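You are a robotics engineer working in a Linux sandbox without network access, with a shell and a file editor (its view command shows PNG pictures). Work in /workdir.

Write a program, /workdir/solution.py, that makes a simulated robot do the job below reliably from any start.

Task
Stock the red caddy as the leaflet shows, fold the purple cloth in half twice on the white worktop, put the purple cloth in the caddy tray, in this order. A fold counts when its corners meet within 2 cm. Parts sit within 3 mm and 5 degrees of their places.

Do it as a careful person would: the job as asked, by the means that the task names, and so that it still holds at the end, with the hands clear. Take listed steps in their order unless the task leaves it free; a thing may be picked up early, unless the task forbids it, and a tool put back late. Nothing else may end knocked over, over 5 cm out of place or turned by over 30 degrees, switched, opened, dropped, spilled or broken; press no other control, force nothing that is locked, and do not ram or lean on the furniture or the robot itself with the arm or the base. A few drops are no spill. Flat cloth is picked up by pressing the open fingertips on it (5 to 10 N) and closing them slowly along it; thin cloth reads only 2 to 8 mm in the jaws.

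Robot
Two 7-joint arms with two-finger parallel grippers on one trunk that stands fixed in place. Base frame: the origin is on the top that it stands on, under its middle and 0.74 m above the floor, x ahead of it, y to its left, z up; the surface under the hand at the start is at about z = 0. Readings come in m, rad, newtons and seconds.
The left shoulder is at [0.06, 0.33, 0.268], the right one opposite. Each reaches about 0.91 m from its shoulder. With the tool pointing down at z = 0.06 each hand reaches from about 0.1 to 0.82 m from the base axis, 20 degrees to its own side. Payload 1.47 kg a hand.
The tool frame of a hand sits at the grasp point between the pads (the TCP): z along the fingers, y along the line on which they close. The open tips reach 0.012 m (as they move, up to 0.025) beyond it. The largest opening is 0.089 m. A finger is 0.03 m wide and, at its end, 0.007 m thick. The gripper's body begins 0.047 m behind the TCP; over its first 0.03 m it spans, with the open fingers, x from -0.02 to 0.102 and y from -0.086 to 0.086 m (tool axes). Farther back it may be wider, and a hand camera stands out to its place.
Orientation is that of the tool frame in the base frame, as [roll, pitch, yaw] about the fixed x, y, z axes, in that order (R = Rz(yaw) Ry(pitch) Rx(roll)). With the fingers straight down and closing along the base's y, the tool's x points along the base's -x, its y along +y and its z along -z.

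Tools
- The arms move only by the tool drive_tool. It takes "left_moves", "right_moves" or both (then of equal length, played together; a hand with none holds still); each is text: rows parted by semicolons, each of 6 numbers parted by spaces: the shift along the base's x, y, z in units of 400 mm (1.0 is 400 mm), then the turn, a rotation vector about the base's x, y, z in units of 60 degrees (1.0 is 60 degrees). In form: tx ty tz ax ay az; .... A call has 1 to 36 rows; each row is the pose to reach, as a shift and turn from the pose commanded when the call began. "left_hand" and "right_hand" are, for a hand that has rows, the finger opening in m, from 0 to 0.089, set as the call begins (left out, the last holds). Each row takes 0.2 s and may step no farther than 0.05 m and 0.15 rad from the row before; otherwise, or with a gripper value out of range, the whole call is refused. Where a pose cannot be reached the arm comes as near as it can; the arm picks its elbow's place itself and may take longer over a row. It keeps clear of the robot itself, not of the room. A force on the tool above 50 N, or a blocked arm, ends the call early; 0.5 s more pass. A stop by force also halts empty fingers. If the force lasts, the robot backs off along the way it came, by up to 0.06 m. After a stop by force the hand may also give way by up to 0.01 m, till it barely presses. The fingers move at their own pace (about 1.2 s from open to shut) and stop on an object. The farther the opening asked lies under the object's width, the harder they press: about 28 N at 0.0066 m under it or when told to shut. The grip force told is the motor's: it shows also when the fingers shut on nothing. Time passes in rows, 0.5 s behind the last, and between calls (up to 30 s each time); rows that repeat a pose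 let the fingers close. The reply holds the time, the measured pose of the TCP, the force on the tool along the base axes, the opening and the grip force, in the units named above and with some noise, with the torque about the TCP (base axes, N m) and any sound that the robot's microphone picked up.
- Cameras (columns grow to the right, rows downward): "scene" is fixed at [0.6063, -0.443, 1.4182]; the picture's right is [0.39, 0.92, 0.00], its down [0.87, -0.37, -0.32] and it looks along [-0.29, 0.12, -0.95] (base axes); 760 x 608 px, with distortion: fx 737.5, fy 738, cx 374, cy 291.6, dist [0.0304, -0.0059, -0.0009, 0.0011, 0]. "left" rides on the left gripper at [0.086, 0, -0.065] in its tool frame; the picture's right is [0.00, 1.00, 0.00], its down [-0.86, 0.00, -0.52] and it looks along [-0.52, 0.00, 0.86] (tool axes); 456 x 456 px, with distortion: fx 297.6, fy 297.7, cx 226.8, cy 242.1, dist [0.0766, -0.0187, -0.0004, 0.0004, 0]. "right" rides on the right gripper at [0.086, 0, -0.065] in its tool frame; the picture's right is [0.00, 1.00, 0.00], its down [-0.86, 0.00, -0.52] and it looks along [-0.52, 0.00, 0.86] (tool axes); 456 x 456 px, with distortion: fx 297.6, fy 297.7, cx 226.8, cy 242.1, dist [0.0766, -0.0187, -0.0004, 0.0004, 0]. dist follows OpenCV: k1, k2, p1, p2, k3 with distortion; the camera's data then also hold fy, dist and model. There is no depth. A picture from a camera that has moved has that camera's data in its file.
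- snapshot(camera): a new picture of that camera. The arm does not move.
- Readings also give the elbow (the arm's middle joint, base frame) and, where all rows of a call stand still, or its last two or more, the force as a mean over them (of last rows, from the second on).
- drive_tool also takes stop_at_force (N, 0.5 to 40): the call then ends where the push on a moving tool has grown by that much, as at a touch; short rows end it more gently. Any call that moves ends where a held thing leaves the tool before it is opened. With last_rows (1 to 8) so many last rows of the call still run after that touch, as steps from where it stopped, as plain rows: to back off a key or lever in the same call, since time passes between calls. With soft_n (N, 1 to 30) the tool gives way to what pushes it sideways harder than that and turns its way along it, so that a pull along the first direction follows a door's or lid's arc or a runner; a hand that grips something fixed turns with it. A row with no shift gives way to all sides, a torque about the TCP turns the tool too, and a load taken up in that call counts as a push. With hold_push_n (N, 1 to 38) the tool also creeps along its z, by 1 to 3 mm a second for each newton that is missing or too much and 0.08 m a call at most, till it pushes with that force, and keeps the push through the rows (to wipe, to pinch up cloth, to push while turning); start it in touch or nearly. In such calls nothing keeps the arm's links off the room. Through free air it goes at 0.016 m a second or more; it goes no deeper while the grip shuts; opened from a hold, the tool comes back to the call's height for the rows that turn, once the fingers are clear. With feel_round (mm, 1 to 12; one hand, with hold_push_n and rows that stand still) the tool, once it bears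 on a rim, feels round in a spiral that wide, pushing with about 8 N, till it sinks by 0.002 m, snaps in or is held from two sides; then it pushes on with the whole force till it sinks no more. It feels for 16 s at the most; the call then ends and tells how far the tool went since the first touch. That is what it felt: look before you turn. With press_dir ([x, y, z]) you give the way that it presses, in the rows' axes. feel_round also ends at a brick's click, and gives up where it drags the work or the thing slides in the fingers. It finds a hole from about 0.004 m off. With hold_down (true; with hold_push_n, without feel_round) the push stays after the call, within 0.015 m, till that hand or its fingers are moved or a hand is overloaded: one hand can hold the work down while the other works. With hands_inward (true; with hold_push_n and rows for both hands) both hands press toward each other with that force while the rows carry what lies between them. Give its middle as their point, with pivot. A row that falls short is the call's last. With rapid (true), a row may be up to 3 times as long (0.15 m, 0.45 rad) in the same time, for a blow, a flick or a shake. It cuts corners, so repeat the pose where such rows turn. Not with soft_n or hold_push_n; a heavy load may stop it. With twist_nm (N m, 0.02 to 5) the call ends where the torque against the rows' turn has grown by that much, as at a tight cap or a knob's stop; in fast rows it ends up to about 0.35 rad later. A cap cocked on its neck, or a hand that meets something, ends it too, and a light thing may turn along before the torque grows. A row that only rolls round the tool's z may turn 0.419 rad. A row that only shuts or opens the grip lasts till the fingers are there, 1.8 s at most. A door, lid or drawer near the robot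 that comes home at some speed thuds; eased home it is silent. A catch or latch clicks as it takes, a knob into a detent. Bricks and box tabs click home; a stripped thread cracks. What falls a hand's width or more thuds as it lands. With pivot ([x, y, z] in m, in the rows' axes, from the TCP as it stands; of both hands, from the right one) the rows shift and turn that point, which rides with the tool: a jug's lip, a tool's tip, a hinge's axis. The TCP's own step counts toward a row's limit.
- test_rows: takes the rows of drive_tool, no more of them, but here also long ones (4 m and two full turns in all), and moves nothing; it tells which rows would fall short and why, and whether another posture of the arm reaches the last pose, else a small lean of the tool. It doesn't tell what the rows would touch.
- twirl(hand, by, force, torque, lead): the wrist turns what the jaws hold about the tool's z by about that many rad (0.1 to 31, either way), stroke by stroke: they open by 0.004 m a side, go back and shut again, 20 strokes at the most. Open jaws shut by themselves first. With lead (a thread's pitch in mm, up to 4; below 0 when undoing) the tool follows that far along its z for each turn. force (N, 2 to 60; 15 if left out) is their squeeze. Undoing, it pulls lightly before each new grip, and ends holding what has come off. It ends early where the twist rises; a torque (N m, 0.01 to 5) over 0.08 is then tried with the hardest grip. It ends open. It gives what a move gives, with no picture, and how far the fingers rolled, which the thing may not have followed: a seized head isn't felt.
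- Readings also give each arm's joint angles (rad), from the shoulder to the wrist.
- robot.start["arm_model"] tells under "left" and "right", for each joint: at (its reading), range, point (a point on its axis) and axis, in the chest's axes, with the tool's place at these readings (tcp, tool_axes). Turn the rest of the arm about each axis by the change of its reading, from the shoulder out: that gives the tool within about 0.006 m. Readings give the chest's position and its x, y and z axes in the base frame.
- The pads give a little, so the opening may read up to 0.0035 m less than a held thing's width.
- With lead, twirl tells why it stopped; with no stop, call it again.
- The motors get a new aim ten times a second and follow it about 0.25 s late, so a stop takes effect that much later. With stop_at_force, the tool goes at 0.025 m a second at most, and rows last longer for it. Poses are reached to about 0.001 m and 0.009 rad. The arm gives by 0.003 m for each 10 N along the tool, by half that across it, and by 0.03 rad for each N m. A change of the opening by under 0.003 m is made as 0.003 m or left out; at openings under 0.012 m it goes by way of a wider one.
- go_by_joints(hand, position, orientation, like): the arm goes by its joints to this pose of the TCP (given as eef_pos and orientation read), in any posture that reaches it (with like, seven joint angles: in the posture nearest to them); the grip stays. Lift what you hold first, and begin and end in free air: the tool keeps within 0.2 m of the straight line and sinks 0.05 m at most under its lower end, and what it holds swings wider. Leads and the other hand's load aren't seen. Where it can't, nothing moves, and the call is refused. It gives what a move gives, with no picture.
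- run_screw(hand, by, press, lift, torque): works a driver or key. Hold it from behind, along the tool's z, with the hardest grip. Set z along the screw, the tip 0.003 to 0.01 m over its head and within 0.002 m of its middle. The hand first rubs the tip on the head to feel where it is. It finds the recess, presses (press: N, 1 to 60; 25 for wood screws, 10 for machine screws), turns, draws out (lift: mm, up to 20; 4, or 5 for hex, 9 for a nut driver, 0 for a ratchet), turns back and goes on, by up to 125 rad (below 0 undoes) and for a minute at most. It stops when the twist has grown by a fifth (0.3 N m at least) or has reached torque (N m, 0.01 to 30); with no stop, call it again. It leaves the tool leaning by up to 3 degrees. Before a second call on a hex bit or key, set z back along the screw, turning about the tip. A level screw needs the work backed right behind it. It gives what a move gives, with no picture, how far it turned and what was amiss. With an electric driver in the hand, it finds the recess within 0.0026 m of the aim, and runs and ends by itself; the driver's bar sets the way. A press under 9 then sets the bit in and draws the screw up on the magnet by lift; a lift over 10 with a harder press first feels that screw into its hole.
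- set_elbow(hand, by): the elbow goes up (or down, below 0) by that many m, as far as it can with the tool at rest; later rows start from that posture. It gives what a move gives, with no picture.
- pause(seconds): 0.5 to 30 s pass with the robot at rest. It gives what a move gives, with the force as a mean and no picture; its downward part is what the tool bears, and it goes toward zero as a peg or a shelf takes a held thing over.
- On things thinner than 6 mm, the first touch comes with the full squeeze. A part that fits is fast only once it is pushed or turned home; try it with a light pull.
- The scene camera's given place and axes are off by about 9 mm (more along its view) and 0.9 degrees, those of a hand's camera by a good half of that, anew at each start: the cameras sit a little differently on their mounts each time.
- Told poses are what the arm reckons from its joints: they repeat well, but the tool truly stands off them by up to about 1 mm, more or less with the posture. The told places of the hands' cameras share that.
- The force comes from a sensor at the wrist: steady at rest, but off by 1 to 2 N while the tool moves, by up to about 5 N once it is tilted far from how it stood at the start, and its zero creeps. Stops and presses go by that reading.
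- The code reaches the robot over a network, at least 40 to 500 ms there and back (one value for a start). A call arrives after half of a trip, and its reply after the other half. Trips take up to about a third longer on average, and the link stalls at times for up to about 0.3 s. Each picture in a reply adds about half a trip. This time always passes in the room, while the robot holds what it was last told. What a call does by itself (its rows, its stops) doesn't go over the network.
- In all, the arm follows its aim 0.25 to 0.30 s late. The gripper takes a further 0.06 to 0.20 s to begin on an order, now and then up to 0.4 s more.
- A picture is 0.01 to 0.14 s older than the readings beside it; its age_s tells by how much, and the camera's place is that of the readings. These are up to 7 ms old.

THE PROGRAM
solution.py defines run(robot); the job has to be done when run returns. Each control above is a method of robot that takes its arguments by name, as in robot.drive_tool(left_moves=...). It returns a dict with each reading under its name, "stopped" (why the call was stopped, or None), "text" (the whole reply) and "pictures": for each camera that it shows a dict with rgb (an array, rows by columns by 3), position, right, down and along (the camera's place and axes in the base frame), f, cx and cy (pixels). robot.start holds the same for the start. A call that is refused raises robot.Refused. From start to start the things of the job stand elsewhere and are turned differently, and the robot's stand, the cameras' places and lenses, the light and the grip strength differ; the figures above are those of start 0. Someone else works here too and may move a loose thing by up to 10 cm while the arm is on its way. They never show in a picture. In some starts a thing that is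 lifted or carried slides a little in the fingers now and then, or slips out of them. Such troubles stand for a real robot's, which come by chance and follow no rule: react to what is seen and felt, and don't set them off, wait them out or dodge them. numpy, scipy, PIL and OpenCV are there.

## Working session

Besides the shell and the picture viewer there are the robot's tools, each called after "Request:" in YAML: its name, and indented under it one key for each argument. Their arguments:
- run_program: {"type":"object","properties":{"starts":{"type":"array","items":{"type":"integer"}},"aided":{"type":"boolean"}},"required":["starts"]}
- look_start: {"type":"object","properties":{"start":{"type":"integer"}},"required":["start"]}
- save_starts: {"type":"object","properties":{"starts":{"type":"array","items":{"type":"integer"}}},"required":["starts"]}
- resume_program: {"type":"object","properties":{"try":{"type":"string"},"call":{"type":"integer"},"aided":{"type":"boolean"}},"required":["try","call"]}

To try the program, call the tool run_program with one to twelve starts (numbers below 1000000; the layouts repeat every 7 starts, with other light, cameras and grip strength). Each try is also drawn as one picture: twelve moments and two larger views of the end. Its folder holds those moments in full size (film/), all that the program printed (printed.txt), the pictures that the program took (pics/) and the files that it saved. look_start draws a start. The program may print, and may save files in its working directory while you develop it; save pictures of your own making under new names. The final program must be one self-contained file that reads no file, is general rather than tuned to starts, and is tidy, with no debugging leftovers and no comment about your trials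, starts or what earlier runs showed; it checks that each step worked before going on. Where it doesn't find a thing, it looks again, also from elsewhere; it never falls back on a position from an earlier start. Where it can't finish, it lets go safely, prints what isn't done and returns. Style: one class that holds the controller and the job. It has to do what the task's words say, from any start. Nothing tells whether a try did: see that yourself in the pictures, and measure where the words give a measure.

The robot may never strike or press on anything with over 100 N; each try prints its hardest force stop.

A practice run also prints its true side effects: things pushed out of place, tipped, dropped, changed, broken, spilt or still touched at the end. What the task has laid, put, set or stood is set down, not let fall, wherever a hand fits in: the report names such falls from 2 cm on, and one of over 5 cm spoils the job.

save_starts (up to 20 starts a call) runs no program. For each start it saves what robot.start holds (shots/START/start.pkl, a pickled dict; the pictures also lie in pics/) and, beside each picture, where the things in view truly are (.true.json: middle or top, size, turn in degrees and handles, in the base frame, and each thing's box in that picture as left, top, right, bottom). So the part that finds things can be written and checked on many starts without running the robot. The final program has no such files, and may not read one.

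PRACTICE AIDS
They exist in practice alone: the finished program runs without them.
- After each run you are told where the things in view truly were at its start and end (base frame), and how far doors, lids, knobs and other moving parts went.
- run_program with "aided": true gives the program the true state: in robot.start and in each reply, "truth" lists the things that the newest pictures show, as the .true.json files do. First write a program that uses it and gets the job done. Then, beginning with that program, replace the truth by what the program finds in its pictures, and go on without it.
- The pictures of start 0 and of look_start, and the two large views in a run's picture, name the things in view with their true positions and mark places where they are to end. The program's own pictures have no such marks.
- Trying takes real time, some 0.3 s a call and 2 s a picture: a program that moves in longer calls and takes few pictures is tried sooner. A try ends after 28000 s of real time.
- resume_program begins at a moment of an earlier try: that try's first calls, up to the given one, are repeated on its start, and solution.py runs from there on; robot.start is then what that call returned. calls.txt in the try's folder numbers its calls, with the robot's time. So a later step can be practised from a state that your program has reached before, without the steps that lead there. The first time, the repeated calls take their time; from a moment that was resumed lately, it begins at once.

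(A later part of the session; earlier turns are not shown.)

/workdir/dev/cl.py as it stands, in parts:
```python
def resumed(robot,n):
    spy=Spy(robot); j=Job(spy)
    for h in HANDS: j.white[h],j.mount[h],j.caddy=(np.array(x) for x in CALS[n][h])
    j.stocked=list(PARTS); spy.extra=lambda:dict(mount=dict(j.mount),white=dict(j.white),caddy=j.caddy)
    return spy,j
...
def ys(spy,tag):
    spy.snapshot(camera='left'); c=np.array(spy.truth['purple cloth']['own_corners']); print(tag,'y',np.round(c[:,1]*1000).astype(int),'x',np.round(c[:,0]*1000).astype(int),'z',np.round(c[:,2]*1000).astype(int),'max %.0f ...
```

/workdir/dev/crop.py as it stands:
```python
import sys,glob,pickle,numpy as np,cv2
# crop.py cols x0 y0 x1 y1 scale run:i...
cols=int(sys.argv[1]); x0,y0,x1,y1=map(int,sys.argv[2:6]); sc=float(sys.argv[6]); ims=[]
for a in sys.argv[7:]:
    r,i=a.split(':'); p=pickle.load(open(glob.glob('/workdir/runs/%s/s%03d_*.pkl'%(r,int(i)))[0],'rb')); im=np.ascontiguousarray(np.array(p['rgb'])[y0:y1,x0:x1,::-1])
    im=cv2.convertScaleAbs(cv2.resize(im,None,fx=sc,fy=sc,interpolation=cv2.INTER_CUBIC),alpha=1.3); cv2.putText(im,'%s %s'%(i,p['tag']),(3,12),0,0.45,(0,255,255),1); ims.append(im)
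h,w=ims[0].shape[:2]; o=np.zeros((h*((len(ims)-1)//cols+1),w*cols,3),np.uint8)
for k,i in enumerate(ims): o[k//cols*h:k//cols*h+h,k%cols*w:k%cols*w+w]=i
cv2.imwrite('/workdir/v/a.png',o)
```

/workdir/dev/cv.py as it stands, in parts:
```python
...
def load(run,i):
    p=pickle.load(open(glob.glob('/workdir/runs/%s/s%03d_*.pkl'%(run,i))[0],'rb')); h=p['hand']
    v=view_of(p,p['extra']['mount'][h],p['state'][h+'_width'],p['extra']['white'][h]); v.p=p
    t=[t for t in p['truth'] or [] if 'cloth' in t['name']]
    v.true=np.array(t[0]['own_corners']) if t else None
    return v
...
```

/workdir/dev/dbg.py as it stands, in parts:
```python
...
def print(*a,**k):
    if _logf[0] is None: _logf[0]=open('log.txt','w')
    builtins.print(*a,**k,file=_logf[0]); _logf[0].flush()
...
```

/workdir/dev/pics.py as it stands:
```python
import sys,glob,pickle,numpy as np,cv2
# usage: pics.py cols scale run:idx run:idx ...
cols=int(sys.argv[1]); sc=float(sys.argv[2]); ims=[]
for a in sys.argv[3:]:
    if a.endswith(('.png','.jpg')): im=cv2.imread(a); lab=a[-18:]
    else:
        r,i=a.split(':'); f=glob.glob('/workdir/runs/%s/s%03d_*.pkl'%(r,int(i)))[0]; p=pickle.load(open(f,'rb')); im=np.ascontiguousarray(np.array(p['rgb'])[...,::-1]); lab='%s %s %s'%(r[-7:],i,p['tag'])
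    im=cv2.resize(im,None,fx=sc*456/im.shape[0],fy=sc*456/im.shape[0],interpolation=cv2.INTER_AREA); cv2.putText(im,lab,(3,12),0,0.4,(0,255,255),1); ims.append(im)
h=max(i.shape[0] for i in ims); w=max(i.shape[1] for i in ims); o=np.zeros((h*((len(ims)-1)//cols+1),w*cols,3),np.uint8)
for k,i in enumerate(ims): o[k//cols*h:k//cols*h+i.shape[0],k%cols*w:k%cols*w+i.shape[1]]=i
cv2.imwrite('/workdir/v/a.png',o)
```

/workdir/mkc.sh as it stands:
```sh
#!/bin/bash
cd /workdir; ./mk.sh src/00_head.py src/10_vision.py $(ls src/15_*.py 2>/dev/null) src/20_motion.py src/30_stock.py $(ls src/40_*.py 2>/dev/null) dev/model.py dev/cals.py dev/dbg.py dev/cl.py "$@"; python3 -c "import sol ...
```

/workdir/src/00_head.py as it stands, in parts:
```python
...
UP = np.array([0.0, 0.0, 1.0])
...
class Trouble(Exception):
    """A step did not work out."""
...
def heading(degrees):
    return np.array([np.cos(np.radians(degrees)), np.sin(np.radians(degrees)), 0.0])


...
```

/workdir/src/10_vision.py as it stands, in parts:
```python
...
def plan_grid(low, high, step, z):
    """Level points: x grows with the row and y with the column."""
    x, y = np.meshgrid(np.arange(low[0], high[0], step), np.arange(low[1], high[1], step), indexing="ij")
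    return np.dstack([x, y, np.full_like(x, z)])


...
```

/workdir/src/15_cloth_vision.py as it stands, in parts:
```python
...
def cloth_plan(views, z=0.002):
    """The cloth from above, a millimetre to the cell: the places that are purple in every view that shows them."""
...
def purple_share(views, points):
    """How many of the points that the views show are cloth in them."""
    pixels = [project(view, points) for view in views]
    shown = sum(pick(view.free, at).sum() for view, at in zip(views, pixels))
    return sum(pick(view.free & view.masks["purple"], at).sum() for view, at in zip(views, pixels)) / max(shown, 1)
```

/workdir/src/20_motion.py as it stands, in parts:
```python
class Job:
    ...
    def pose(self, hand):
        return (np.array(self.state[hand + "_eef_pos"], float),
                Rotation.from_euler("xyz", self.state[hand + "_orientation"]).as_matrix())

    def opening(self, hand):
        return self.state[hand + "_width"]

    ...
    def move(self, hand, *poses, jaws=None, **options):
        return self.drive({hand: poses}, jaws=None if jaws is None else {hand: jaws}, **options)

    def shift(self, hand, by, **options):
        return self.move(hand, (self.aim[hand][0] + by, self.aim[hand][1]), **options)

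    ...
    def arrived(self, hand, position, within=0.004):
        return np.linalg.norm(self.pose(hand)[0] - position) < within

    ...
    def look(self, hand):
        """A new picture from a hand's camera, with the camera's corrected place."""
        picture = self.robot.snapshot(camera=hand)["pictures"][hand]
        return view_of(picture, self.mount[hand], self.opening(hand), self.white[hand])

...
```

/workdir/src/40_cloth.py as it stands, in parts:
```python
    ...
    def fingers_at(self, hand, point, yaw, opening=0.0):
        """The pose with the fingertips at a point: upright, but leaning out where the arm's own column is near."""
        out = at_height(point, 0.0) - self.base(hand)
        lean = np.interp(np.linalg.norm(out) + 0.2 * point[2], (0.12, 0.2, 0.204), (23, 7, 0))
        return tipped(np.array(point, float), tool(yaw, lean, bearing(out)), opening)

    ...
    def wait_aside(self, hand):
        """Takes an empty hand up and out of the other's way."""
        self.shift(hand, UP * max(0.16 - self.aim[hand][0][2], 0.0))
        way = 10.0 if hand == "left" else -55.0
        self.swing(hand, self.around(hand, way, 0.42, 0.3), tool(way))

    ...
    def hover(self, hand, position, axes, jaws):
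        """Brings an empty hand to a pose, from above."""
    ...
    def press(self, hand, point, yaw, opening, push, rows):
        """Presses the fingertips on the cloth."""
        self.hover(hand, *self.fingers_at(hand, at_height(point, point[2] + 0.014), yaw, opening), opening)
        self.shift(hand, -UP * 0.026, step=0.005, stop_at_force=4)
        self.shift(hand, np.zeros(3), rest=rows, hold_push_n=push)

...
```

View /workdir/v/a.png

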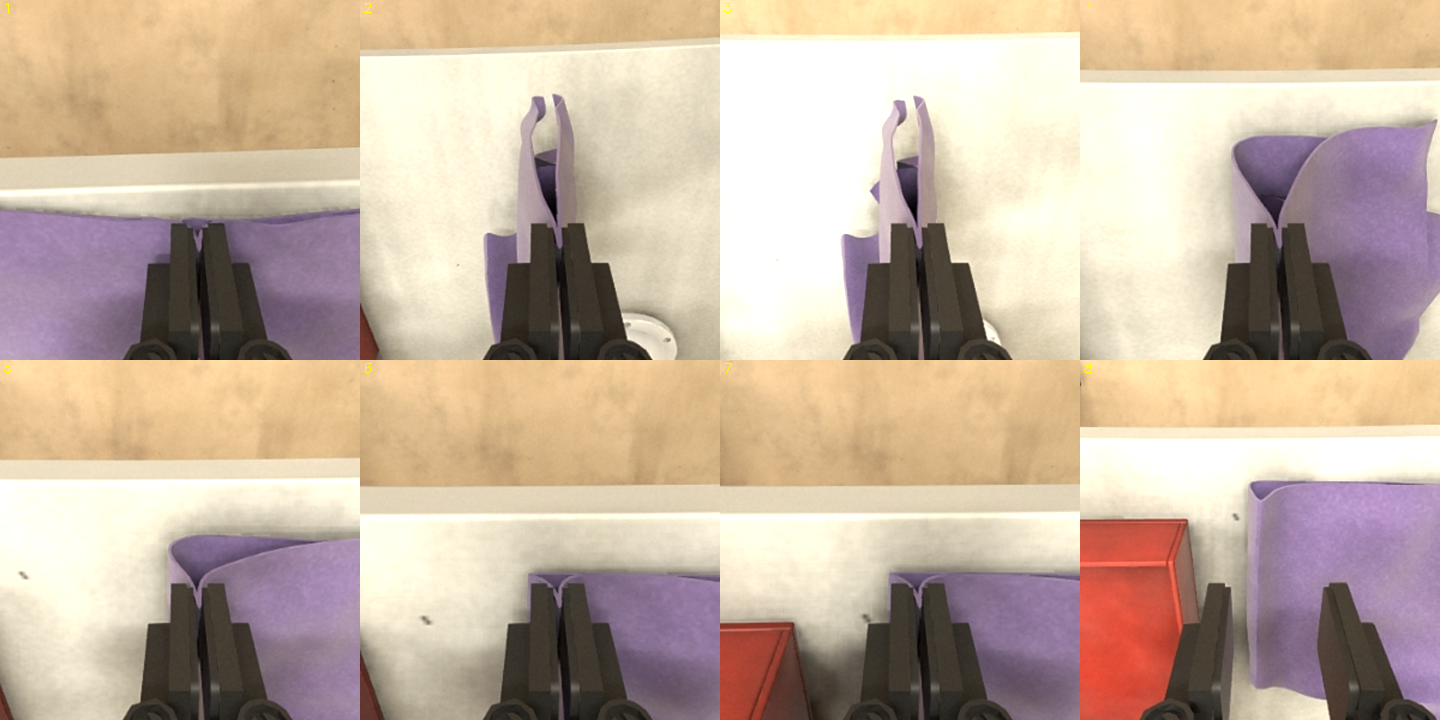

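```bash
cd /workdir; cat >> dev/cl.py <<'E'
def edge_x(j,y):
    j.hover('left',*j.fingers_at('left',(0.36,y,0.08),0,0.06),0.06)
    pl=cloth_plan([j.look('left')]); o=pl.outline; return o[np.abs(o[:,1]-y)<0.01][:,0].max()
def trial(j,spy,y,opening,push,stepw,inset=0.013):
    x=edge_x(j,y); h='left'; z=np.zeros(3)
    j.press(h,np.array([x-inset,y,0.0]),0,opening,push,2)
    if stepw:
        for w in np.arange(opening-stepw,0.0115,-stepw): j.shift(h,z,jaws=w,hold_push_n=push)
    j.shift(h,z,jaws=0.0,rest=5,hold_push_n=push); w=j.opening(h)
    spy.tag='%g %g %g w%.1f'%(opening,push,stepw,w*1000); spy.snapshot(camera=h)
    print(spy.n-1,'y %.3f x %.3f'%(y,x),spy.tag,'z %.4f'%j.pose(h)[0][2])
    for w in np.arange(0.016,opening+0.006,0.012): j.shift(h,z,jaws=w,rest=1,hold_push_n=5)
    j.shift(h,UP*0.03)
E
cat > dev/c14.py <<'E'
def run(robot):
    spy,j=resumed(robot,52); spy.limit=1300
    j.wait_aside('right')
    sets=[(0.04,7,0),(0.04,7,0.004),(0.06,7,0),(0.03,7,0),(0.06,7,0.006)]
    for k,y in enumerate([-0.27,-0.227,-0.184,-0.141,-0.248,-0.205,-0.162,-0.281,-0.238,-0.195,-0.152,-0.259,-0.216,-0.173,-0.13]):
        trial(j,spy,y,*sets[k%5])
    ys(spy,'end')
E
./mkc.sh dev/c14.py
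```

```text
(no output)
```

Request:
resume_program:
  try: "043_start52"
  call: 203
  aided: true

```text
start 52: the program crashed; ended at 461 s after 34 calls; force stops 0; side effects: none; picture: runs/049_start52/film.png
truly, at the start (base frame, m): cleaner can middle [0.204, -0.557, 0.067], turned 148.0 degrees; dye can middle [0.107, -0.674, 0.067], turned 88.0 degrees; developer can middle [0.173, -0.39, 0.067], turned 120.0 degrees; pocket lamp middle [0.205, -0.682, 0.052], turned 96.0 degrees; marking crayon middle [0.367, -0.449, 0.043], turned 64.0 degrees; purple cloth middle [0.227, -0.266, 0.019], its own corners [[0.198, -0.319, 0.001], [0.143, -0.22, 0.001], [0.334, -0.243, 0.001], [0.223, -0.389, 0.002]], 28% lying open; white worktop top [0.044, -0.24, 0.0], turned 90.0 degrees; caddy tray top [0.255, 0.095, 0.004], turned 90.0 degrees; red caddy middle [0.217, 0.095, 0.021], turned 90.0 degrees; clipboard middle [-0.148, -0.73, 0.009], turned 94.0 degrees
truly, at the end (base frame, m): cleaner can middle [0.107, -0.003, 0.071], turned -137.0 degrees; dye can middle [0.108, 0.057, 0.071], turned -106.0 degrees; developer can middle [0.107, 0.157, 0.071], turned -151.0 degrees; pocket lamp middle [0.108, 0.108, 0.056], turned -113.0 degrees; marking crayon middle [0.107, 0.204, 0.047], turned 5.0 degrees; purple cloth middle [0.332, -0.234, 0.003], its own corners [[0.408, -0.385, 0.001], [0.412, -0.09, 0.005], [0.414, -0.088, 0.007], [0.409, -0.38, 0.002]], 50% lying open; white worktop top [0.044, -0.24, 0.0], turned 90.0 degrees; caddy tray top [0.255, 0.095, 0.004], turned 90.0 degrees; red caddy middle [0.217, 0.095, 0.021], turned 90.0 degrees
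Traceback (most recent call last):
  File "solution.py", line 1734, in run
    trial(j,spy,y,*sets[k%5])
    ~~~~~^^^^^^^^^^^^^^^^^^^^
  File "solution.py", line 1720, in trial
    x=edge_x(j,y); h='left'; z=np.zeros(3)
  File "solution.py", line 1717, in edge_x
    j.hover('left',*j.fingers_at('left',(0.36,y,0.08),0,0.06),0.06)
    ~~~~~~~^^^^^^^^^^^^^^^^^^^^^^^^^^^^^^^^^^^^^^^^^^^^^^^^^^^^^^^^
  File "solution.py", line 1320, in hover
    raise Trouble(f"the {hand} hand can't get down to the cloth")
<run_path>.Trouble: the left hand can't get down to the cloth
```

```bash
cd /workdir; cat runs/049_*/log.txt | cut -c1-150; python3 dev/crop.py 5 168 240 288 350 2.4 049_start52:{1,3,5,7,9,11,13,15,17,19,21,23,25,27,29}
```

```text
1 y -0.270 x 0.398 0.04 7 0 w3.2 z 0.0276
3 y -0.227 x 0.404 0.04 7 0.004 w4.7 z 0.0278Traceback (most recent call last):
  File "/workdir/dev/crop.py", line 5, in <module>
    r,i=a.split(':'); p=pickle.load(open(glob.glob('/workdir/runs/%s/s%03d_*.pkl'%(r,int(i)))[0],'rb')); im=np.ascontiguousarray(np.array(p['rgb'])[y0:y1,x0:x1,::-1])
                                         ~~~~~~~~~~~~~~~~~~~~~~~~~~~~~~~~~~~~~~~~~~~~~~~~~~~~^^^
IndexError: list index out of range
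```

View /workdir/v/a.png

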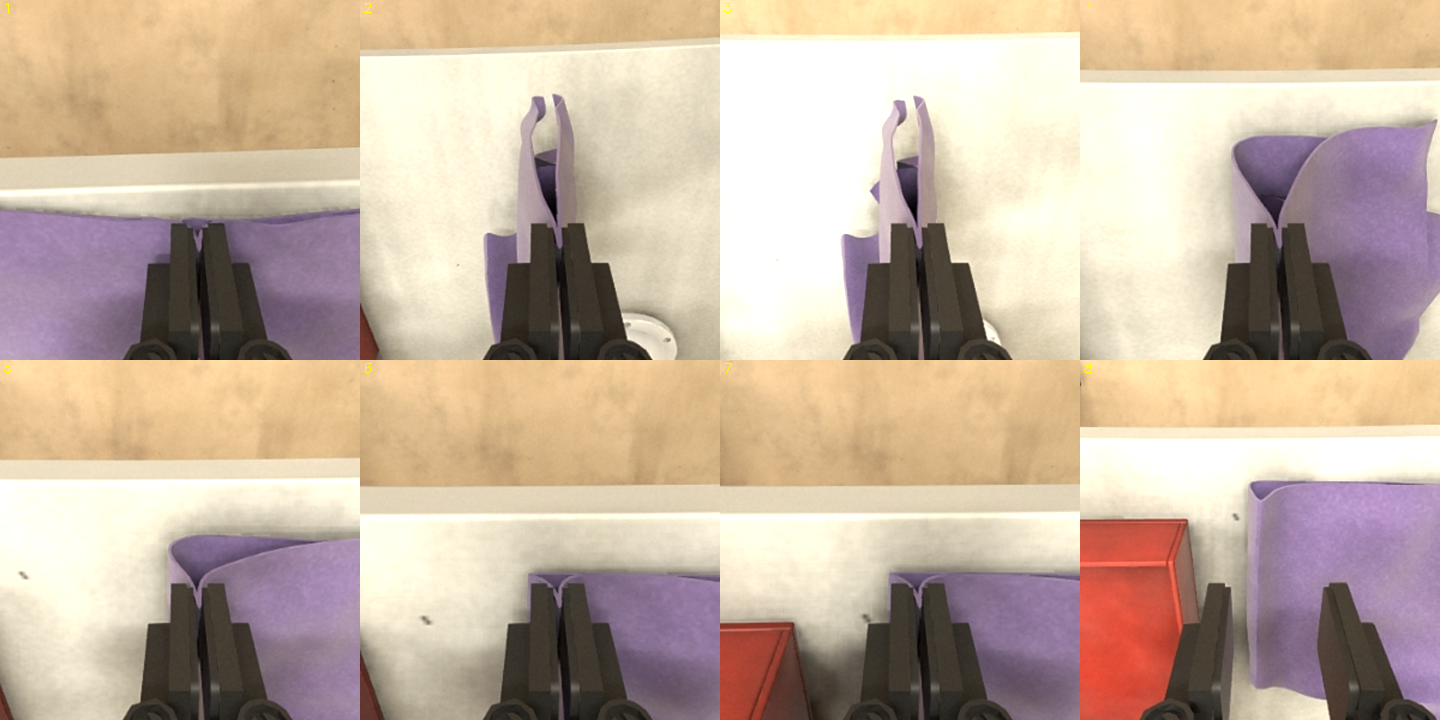

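```bash
cd /workdir; tail -8 runs/049_start52/calls.txt | tr '\n' ' '; python3 - <<'E'
import re
s=open('src/40_cloth.py').read()
s=s.replace('''        if self.move(hand, above, above, (position, axes), jaws=jaws, step=0.035, rest=1) \\
                or not self.arrived(hand, position):
            raise Trouble(f"the {hand} hand can't get down to the cloth")
''','''        stopped = self.move(hand, above, above, (position, axes), jaws=jaws, step=0.035, rest=1)
        if not stopped and not self.arrived(hand, position):
            stopped = self.move(hand, (position, axes), rest=2)
        if stopped or not self.arrived(hand, position):
            raise Trouble(f"the {hand} hand can't get down to the cloth")
''')
open('src/40_cloth.py','w').write(s)
s=open('dev/cl.py').read()
s=s.replace("    for w in np.arange(0.016,opening+0.006,0.012)","    if x>0.385: j.shift(h,heading(180)*(x-0.378),step=0.005,hold_push_n=3)\n    for w in np.arange(0.016,opening+0.006,0.012)")
s=s.replace("    j.shift(h,UP*0.03)\n","    j.shift(h,UP*0.03); print('   ',j.pose(h)[0],j.aim[h][0],j.opening(h))\n")
open('dev/cl.py','w').write(s)
E
./mkc.sh dev/c14.py
```

```text
230 449.6 s drive_tool 231 452.3 s drive_tool 232 452.4 s snapshot 233 454.0 s drive_tool 234 455.4 s drive_tool 235 457.1 s drive_tool 236 458.7 s drive_tool 237 461.1 s drive_tool 
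```

Request:
resume_program:
  try: "043_start52"
  call: 203
  aided: true

```text
start 52: the program crashed; ended at 603 s after 139 calls; force stops 0; side effects: none; picture: runs/050_start52/film.png
truly, at the start (base frame, m): cleaner can middle [0.204, -0.557, 0.067], turned 148.0 degrees; dye can middle [0.107, -0.674, 0.067], turned 88.0 degrees; developer can middle [0.173, -0.39, 0.067], turned 120.0 degrees; pocket lamp middle [0.205, -0.682, 0.052], turned 96.0 degrees; marking crayon middle [0.367, -0.449, 0.043], turned 64.0 degrees; purple cloth middle [0.227, -0.266, 0.019], its own corners [[0.198, -0.319, 0.001], [0.143, -0.22, 0.001], [0.334, -0.243, 0.001], [0.223, -0.389, 0.002]], 28% lying open; white worktop top [0.044, -0.24, 0.0], turned 90.0 degrees; caddy tray top [0.255, 0.095, 0.004], turned 90.0 degrees; red caddy middle [0.217, 0.095, 0.021], turned 90.0 degrees; clipboard middle [-0.148, -0.73, 0.009], turned 94.0 degrees
truly, at the end (base frame, m): cleaner can middle [0.107, -0.003, 0.071], turned -137.0 degrees; dye can middle [0.108, 0.057, 0.071], turned -106.0 degrees; developer can middle [0.107, 0.157, 0.071], turned -151.0 degrees; pocket lamp middle [0.108, 0.108, 0.056], turned -113.0 degrees; marking crayon middle [0.107, 0.204, 0.047], turned 5.0 degrees; purple cloth middle [0.311, -0.223, 0.004], its own corners [[0.387, -0.369, 0.002], [0.399, -0.097, 0.006], [0.399, -0.098, 0.009], [0.39, -0.353, 0.003]], 47% lying open; white worktop top [0.044, -0.24, 0.0], turned 90.0 degrees; caddy tray top [0.255, 0.095, 0.004], turned 90.0 degrees; red caddy middle [0.217, 0.095, 0.021], turned 90.0 degrees
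Traceback (most recent call last):
  File "solution.py", line 1737, in run
    trial(j,spy,y,*sets[k%5])
    ~~~~~^^^^^^^^^^^^^^^^^^^^
  File "solution.py", line 1722, in trial
    x=edge_x(j,y); h='left'; z=np.zeros(3)
  File "solution.py", line 1719, in edge_x
    j.hover('left',*j.fingers_at('left',(0.36,y,0.08),0,0.06),0.06)
    ~~~~~~~^^^^^^^^^^^^^^^^^^^^^^^^^^^^^^^^^^^^^^^^^^^^^^^^^^^^^^^^
  File "solution.py", line 1322, in hover
    raise Trouble(f"the {hand} hand can't get down to the cloth")
<run_path>.Trouble: the left hand can't get down to the cloth
```

```bash
cd /workdir; grep -v "^    \[" runs/050_*/log.txt | cut -c1-150; n=$(ls runs/050_start52/s*pkl | wc -l); python3 dev/crop.py 5 168 240 288 350 2.4 $(for i in $(seq 1 2 $((n-1))); do echo 050_start52:$i; done)
```

```text
1 y -0.270 x 0.398 0.04 7 0 w2.5 z 0.0276
3 y -0.227 x 0.391 0.04 7 0.004 w3.6 z 0.0282
5 y -0.184 x 0.393 0.06 7 0 w5.1 z 0.0277
7 y -0.141 x 0.394 0.03 7 0 w3.2 z 0.0275
9 y -0.248 x 0.384 0.06 7 0.006 w4.0 z 0.0277
11 y -0.205 x 0.385 0.04 7 0 w8.0 z 0.0289
13 y -0.162 x 0.384 0.04 7 0.004 w4.0 z 0.0278
15 y -0.281 x 0.392 0.06 7 0 w5.1 z 0.0278
17 y -0.238 x 0.379 0.03 7 0 w9.7 z 0.0280
```

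View /workdir/v/a.png

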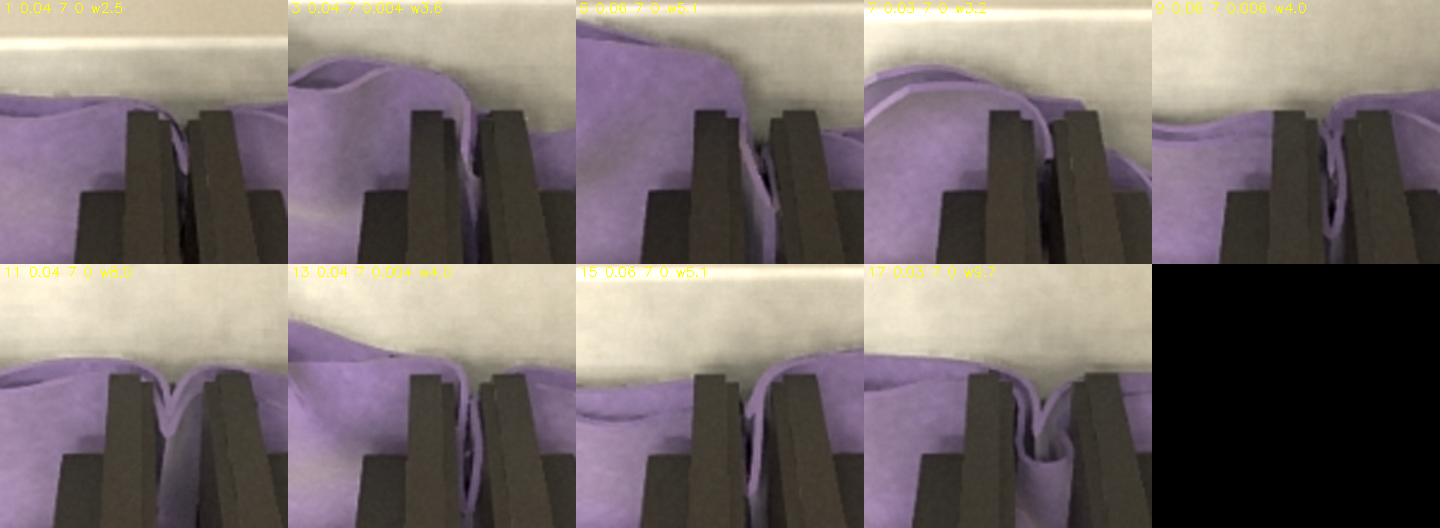

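```bash
cd /workdir; grep "^    \[" runs/050_*/log.txt | tail -4; tail -4 runs/050_start52/calls.txt; cat runs/050_start52/printed.txt | head
```

```text
    [ 0.3645 -0.2042  0.0538] [ 0.3651 -0.2053  0.0571] 0.0405
    [ 0.3705 -0.1611  0.0544] [ 0.371  -0.1613  0.0572] 0.0401
    [ 0.3645 -0.2814  0.0518] [ 0.365  -0.2814  0.0532] 0.0636
    [ 0.3661 -0.2378  0.0545] [ 0.367  -0.2392  0.058 ] 0.0276
339 598.9 s drive_tool
340 600.0 s drive_tool
341 601.7 s drive_tool
342 603.0 s drive_tool
Traceback (most recent call last):
  File "solution.py", line 1737, in run
    trial(j,spy,y,*sets[k%5])
    ~~~~~^^^^^^^^^^^^^^^^^^^^
  File "solution.py", line 1722, in trial
    x=edge_x(j,y); h='left'; z=np.zeros(3)
```

```bash
cd /workdir; cat dev/tips.py | head -30; for s in 47 48 49 50 51; do echo == $s; grep -e stretch -e lay_out runs/043_start$s/log.txt | cut -c1-60 | tr '\n' ';'; echo; done; python3 dev/pics.py 4 0.8 043_start52:33 043_start52:34 043_start50:{33,34}
```

```text
exec(open('/workdir/dev/cv.py').read())
ims=[]
for a in sys.argv[2:]:
    run,ii=a.split(':'); vs=[load(run,int(i)) for i in ii.split(',')]; v=vs[0]
    pl=cloth_plan(vs)
    if pl is None: print('none',a); continue
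    ts=tips_of(pl); im=draw(v,pl,ts,float(os.environ.get('S',1.2))); cv2.putText(im,a,(3,12),0,0.4,(0,0,255),1); ims.append(im)
    if not os.environ.get('Q'): print(a,v.eye.round(3),' | '.join('%d,%d @%d %s'%(t.at[0]*1000,t.at[1]*1000,bearing(t.out),(t.shares*100).astype(int)) for t in ts))
sheet(ims,int(sys.argv[1]))
== 47
[300 s32] stretch  -> 0.3169;[310 s32] lay_out  -> False;[346 s34] stretch  -> 0.4298;[355 s34] lay_out  -> False;[556 s44] stretch  -> 0.1998;[565 s44] lay_out  -> False;[593 s46] stretch  -> 0.2647;[602 s46] lay_out  -> False;[673 s50] stretch  -> 0.2200;[682 s50] lay_out  -> False;[745 s54] stretch  -> 0.2656;[754 s54] lay_out  -> False;[788 s56] stretch  -> 0.3271;
== 48
[349 s32] stretch  -> 0.2830;[361 s34] lay_out  -> True;[586 s40] stretch  -> 0.3328;[596 s40] lay_out  -> False;
== 49
[329 s32] stretch  -> 0.3078;[332] lay_out TROUBLE the cloth slipped out of a hand;[424 s36] stretch  -> 0.3350;[434 s36] lay_out  -> False;[474 s38] stretch  -> 0.2253;[484 s38] lay_out  -> False;[558 s42] stretch  -> 0.2279;[567 s42] lay_out  -> False;[612 s44] stretch  -> 0.3210;[622 s44] lay_out  -> False;[764 s51] stretch  -> 0.3275;[774 s51] lay_out  -> False;[805 s53] stretch  -> 0.2676;[815 s53] lay_out  -> False;
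== 50
[304 s32] stretch  -> 0.3064;[315 s34] lay_out  -> True;[529 s40] stretch  -> 0.1668;[538 s40] lay_out  -> False;[578 s42] stretch  -> 0.2302;[587 s42] lay_out  -> False;[720 s49] stretch  -> 0.2396;[730 s49] lay_out  -> False;[907 s59] stretch  -> 0.2767;[918 s61] lay_out  -> False;
== 51
[294 s33] stretch  -> 0.2946;[304 s35] lay_out  -> True;[499 s41] stretch  -> 0.2367;[508 s41] lay_out  -> False;[539 s43] stretch  -> 0.3209;[548 s43] lay_out  -> False;[645 s48] stretch  -> 0.2521;[654 s48] lay_out  -> False;[688 s50] stretch  -> 0.3274;[697 s50] lay_out  -> False;[802 s55] stretch  -> 0.2282;[811 s55] lay_out  -> False;
```

View /workdir/v/a.png

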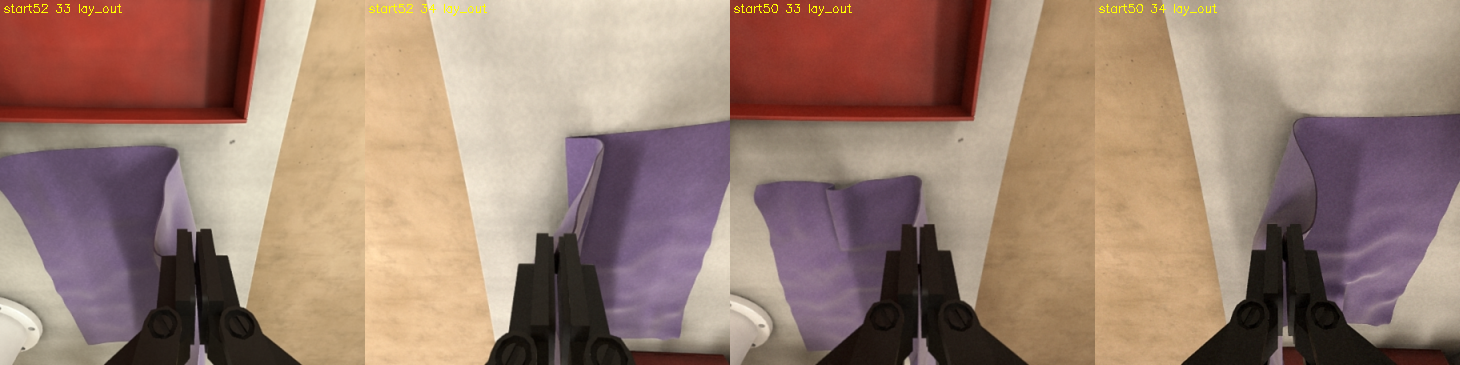

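```bash
cd /workdir; cat dev/cv.py; grep -n "def view_of" -A32 src/10_vision.py
```

```text
import sys,glob,pickle,numpy as np,cv2
sys.path.insert(0,'/workdir')
import os
src=''.join(open(f).read() for f in ['/workdir/src/00_head.py','/workdir/src/10_vision.py']+glob.glob('/workdir/src/15_*.py'))
exec(src)
np.set_printoptions(precision=4, suppress=True, linewidth=170)
def load(run,i):
    p=pickle.load(open(glob.glob('/workdir/runs/%s/s%03d_*.pkl'%(run,i))[0],'rb')); h=p['hand']
    v=view_of(p,p['extra']['mount'][h],p['state'][h+'_width'],p['extra']['white'][h]); v.p=p
    t=[t for t in p['truth'] or [] if 'cloth' in t['name']]
    v.true=np.array(t[0]['own_corners']) if t else None
    return v
def bgr(rgb,g=200): return np.ascontiguousarray(np.clip(rgb[...,::-1]*g,0,255).astype(np.uint8))
def plan(v,low=(0.05,-0.5),high=(0.45,-0.03),step=0.0005,z=0.002):
    g=plan_grid(low,high,step,z); im=bgr(sample(v.rgb,project(v,g)),260)
    if v.true is not None:
        for k,c in enumerate(v.true):
            q=(int((c[1]-low[1])/step),int((c[0]-low[0])/step)); cv2.circle(im,q,5,(0,255,255),1); cv2.putText(im,str(k),(q[0]+6,q[1]),0,0.5,(0,255,255),1)
    return im
def draw(v,pl,tips=None,scale=1.5):
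    im=bgr(sample(v.rgb,project(v,pl.grid)),240); im=cv2.resize(im,None,fx=scale,fy=scale)
    P=lambda c:tuple(int(x) for x in ((np.array(c)-pl.grid[0,0])[1::-1]/0.001+0.5)*scale)
    for c in pl.outline[::3]: im[P(c)[::-1]]=(0,0,255)
    if v.true is not None:
        for k,c in enumerate(v.true): cv2.circle(im,P(c),4,(0,160,255),1); cv2.putText(im,str(k),P(c+0.004),0,0.4,(0,160,255),1)
    for t in tips or []:
        cv2.line(im,P(t.at),P(t.at+0.015*t.out),(0,150,0),1); cv2.putText(im,' '.join('%d'%(100*s) for s in t.shares),P(t.at+0.02*t.out-(0,0.02,0)),0,0.4,(0,100,0),1)
    return im
def sheet(ims,cols,f='/workdir/v/a.png'):
    h=max(i.shape[0] for i in ims); w=max(i.shape[1] for i in ims); o=np.zeros((h*((len(ims)-1)//cols+1),w*cols,3),np.uint8)
    for k,i in enumerate(ims): o[k//cols*h:k//cols*h+i.shape[0],k%cols*w:k%cols*w+i.shape[1]]=i
    cv2.imwrite(f,o)
3:def view_of(picture, mount, opening, white):
4-    """A hand camera's picture, balanced to the worktop's `white`, with its lens and corrected place."""
5-    told_axes = Rotation.from_matrix(np.column_stack([picture[k] for k in ("right", "down", "along")])).as_matrix()
6-    view = SimpleNamespace(
7-        rgb=np.asarray(picture["rgb"], np.float32) / np.float32(white),
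8-        focal=np.array([picture["f"], picture["fy"]]), middle=np.array([picture["cx"], picture["cy"]]),
9-        dist=np.array(picture["dist"], float), told=(np.array(picture["position"], float), told_axes))
10-    remount(view, mount)
11-    covered = np.zeros(view.rgb.shape[:2], np.uint8)
12-    for low, high in hand_boxes(opening)[:6]:
13-        corners = np.stack(np.meshgrid(*zip(low, high)), -1).reshape(-1, 3)
14-        pixels = project(view, view.told[0] + (corners - CAMERA_AT) @ CAMERA_AXES.T @ told_axes.T)
15-        cv2.fillConvexPoly(covered, cv2.convexHull(pixels.astype(np.int32)), 1)
16-    view.free = cv2.dilate(covered, np.ones((11, 11), np.uint8)) == 0
17-    view.free[[0, 1, -2, -1], :] = view.free[:, [0, 1, -2, -1]] = False
18-    hue, tint, light = cv2.split(cv2.cvtColor(cv2.GaussianBlur(view.rgb, (0, 0), 0.8), cv2.COLOR_RGB2HSV))
19-    view.masks = {name: ((hue - low) % 360 < high - low) & (tint > least) & (light > 0.1)
20-                  for name, (low, high, least) in HUES.items()}
21-    view.masks["black"] = (light < 0.42) & (tint < 0.45)
22-    view.masks["white"] = (light > 0.4) & (tint < 0.3) & ~view.masks["purple"]
23-    return view
24-
25-
26-def remount(view, mount):
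27-    """Sets a view's camera off its told place by `mount`: a shift and a turn in the camera's axes."""
28-    view.eye = view.told[0] + view.told[1] @ mount[:3]
29-    view.axes = view.told[1] @ turn(mount[3:])
30-
31-
32-def project(view, points):
33-    ahead = (points - view.eye) @ view.axes
34-    depth = np.maximum(ahead[..., 2], 1e-3)
35-    x, y = np.clip(ahead[..., 0] / depth, -9, 9), np.clip(ahead[..., 1] / depth, -9, 9)
```

```bash
cd /workdir; cat > /tmp/t.py <<'E'
exec(open('/workdir/dev/cv.py').read())
for run,i in (('043_start52',33),('043_start50',33),('043_start48',33),('043_start51',34),('043_start50',60)):
    vs=[load(run,i),load(run,i+1)]; st=vs[0].p['state']; y=(st['left_eef_pos'][1]+st['right_eef_pos'][1])/2
    print(run,i,round(y,3),[[round(purple_share(vs,plan_grid((x,y-w),(x+0.02,y+w),0.004,0.002)),2) for x in (0.15,0.19,0.21,0.23)] for w in (0.11,0.135,0.145)], np.round(vs[0].true*1000).astype(int).tolist())
E
python3 /tmp/t.py
```

```text
043_start52 33 -0.222 [[np.float64(0.47), np.float64(1.0), np.float64(1.0), np.float64(1.0)], [np.float64(0.51), np.float64(1.0), np.float64(1.0), np.float64(1.0)], [np.float64(0.51), np.float64(1.0), np.float64(1.0), np.float64(1.0)]] [[176, -392, 1], [153, -87, 1], [328, -89, 111], [330, -379, 131]]
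043_start50 33 -0.232 [[np.float64(0.37), np.float64(1.0), np.float64(1.0), np.float64(1.0)], [np.float64(0.37), np.float64(0.98), np.float64(0.98), np.float64(0.97)], [np.float64(0.37), np.float64(0.95), np.float64(0.95), np.float64(0.95)]] [[155, -418, 1], [173, -112, 1], [328, -95, 117], [330, -399, 132]]
043_start48 33 -0.22 [[np.float64(0.38), np.float64(1.0), np.float64(1.0), np.float64(1.0)], [np.float64(0.39), np.float64(1.0), np.float64(1.0), np.float64(1.0)], [np.float64(0.39), np.float64(1.0), np.float64(1.0), np.float64(1.0)]] [[172, -392, 1], [155, -83, 1], [328, -97, 118], [329, -372, 136]]
043_start51 34 -0.226 [[np.float64(0.4), np.float64(1.0), np.float64(1.0), np.float64(1.0)], [np.float64(0.4), np.float64(1.0), np.float64(1.0), np.float64(1.0)], [np.float64(0.39), np.float64(0.99), np.float64(0.99), np.float64(1.0)]] [[174, -404, 1], [153, -98, 1], [328, -96, 117], [330, -387, 133]]
043_start50 60 -0.216 [[np.float64(0.0), np.float64(0.0), np.float64(0.24), np.float64(0.54)], [np.float64(0.0), np.float64(0.0), np.float64(0.21), np.float64(0.48)], [np.float64(0.0), np.float64(0.0), np.float64(0.2), np.float64(0.46)]] [[413, -265, 32], [356, -353, 14], [227, -158, 1], [321, -102, 111]]
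```

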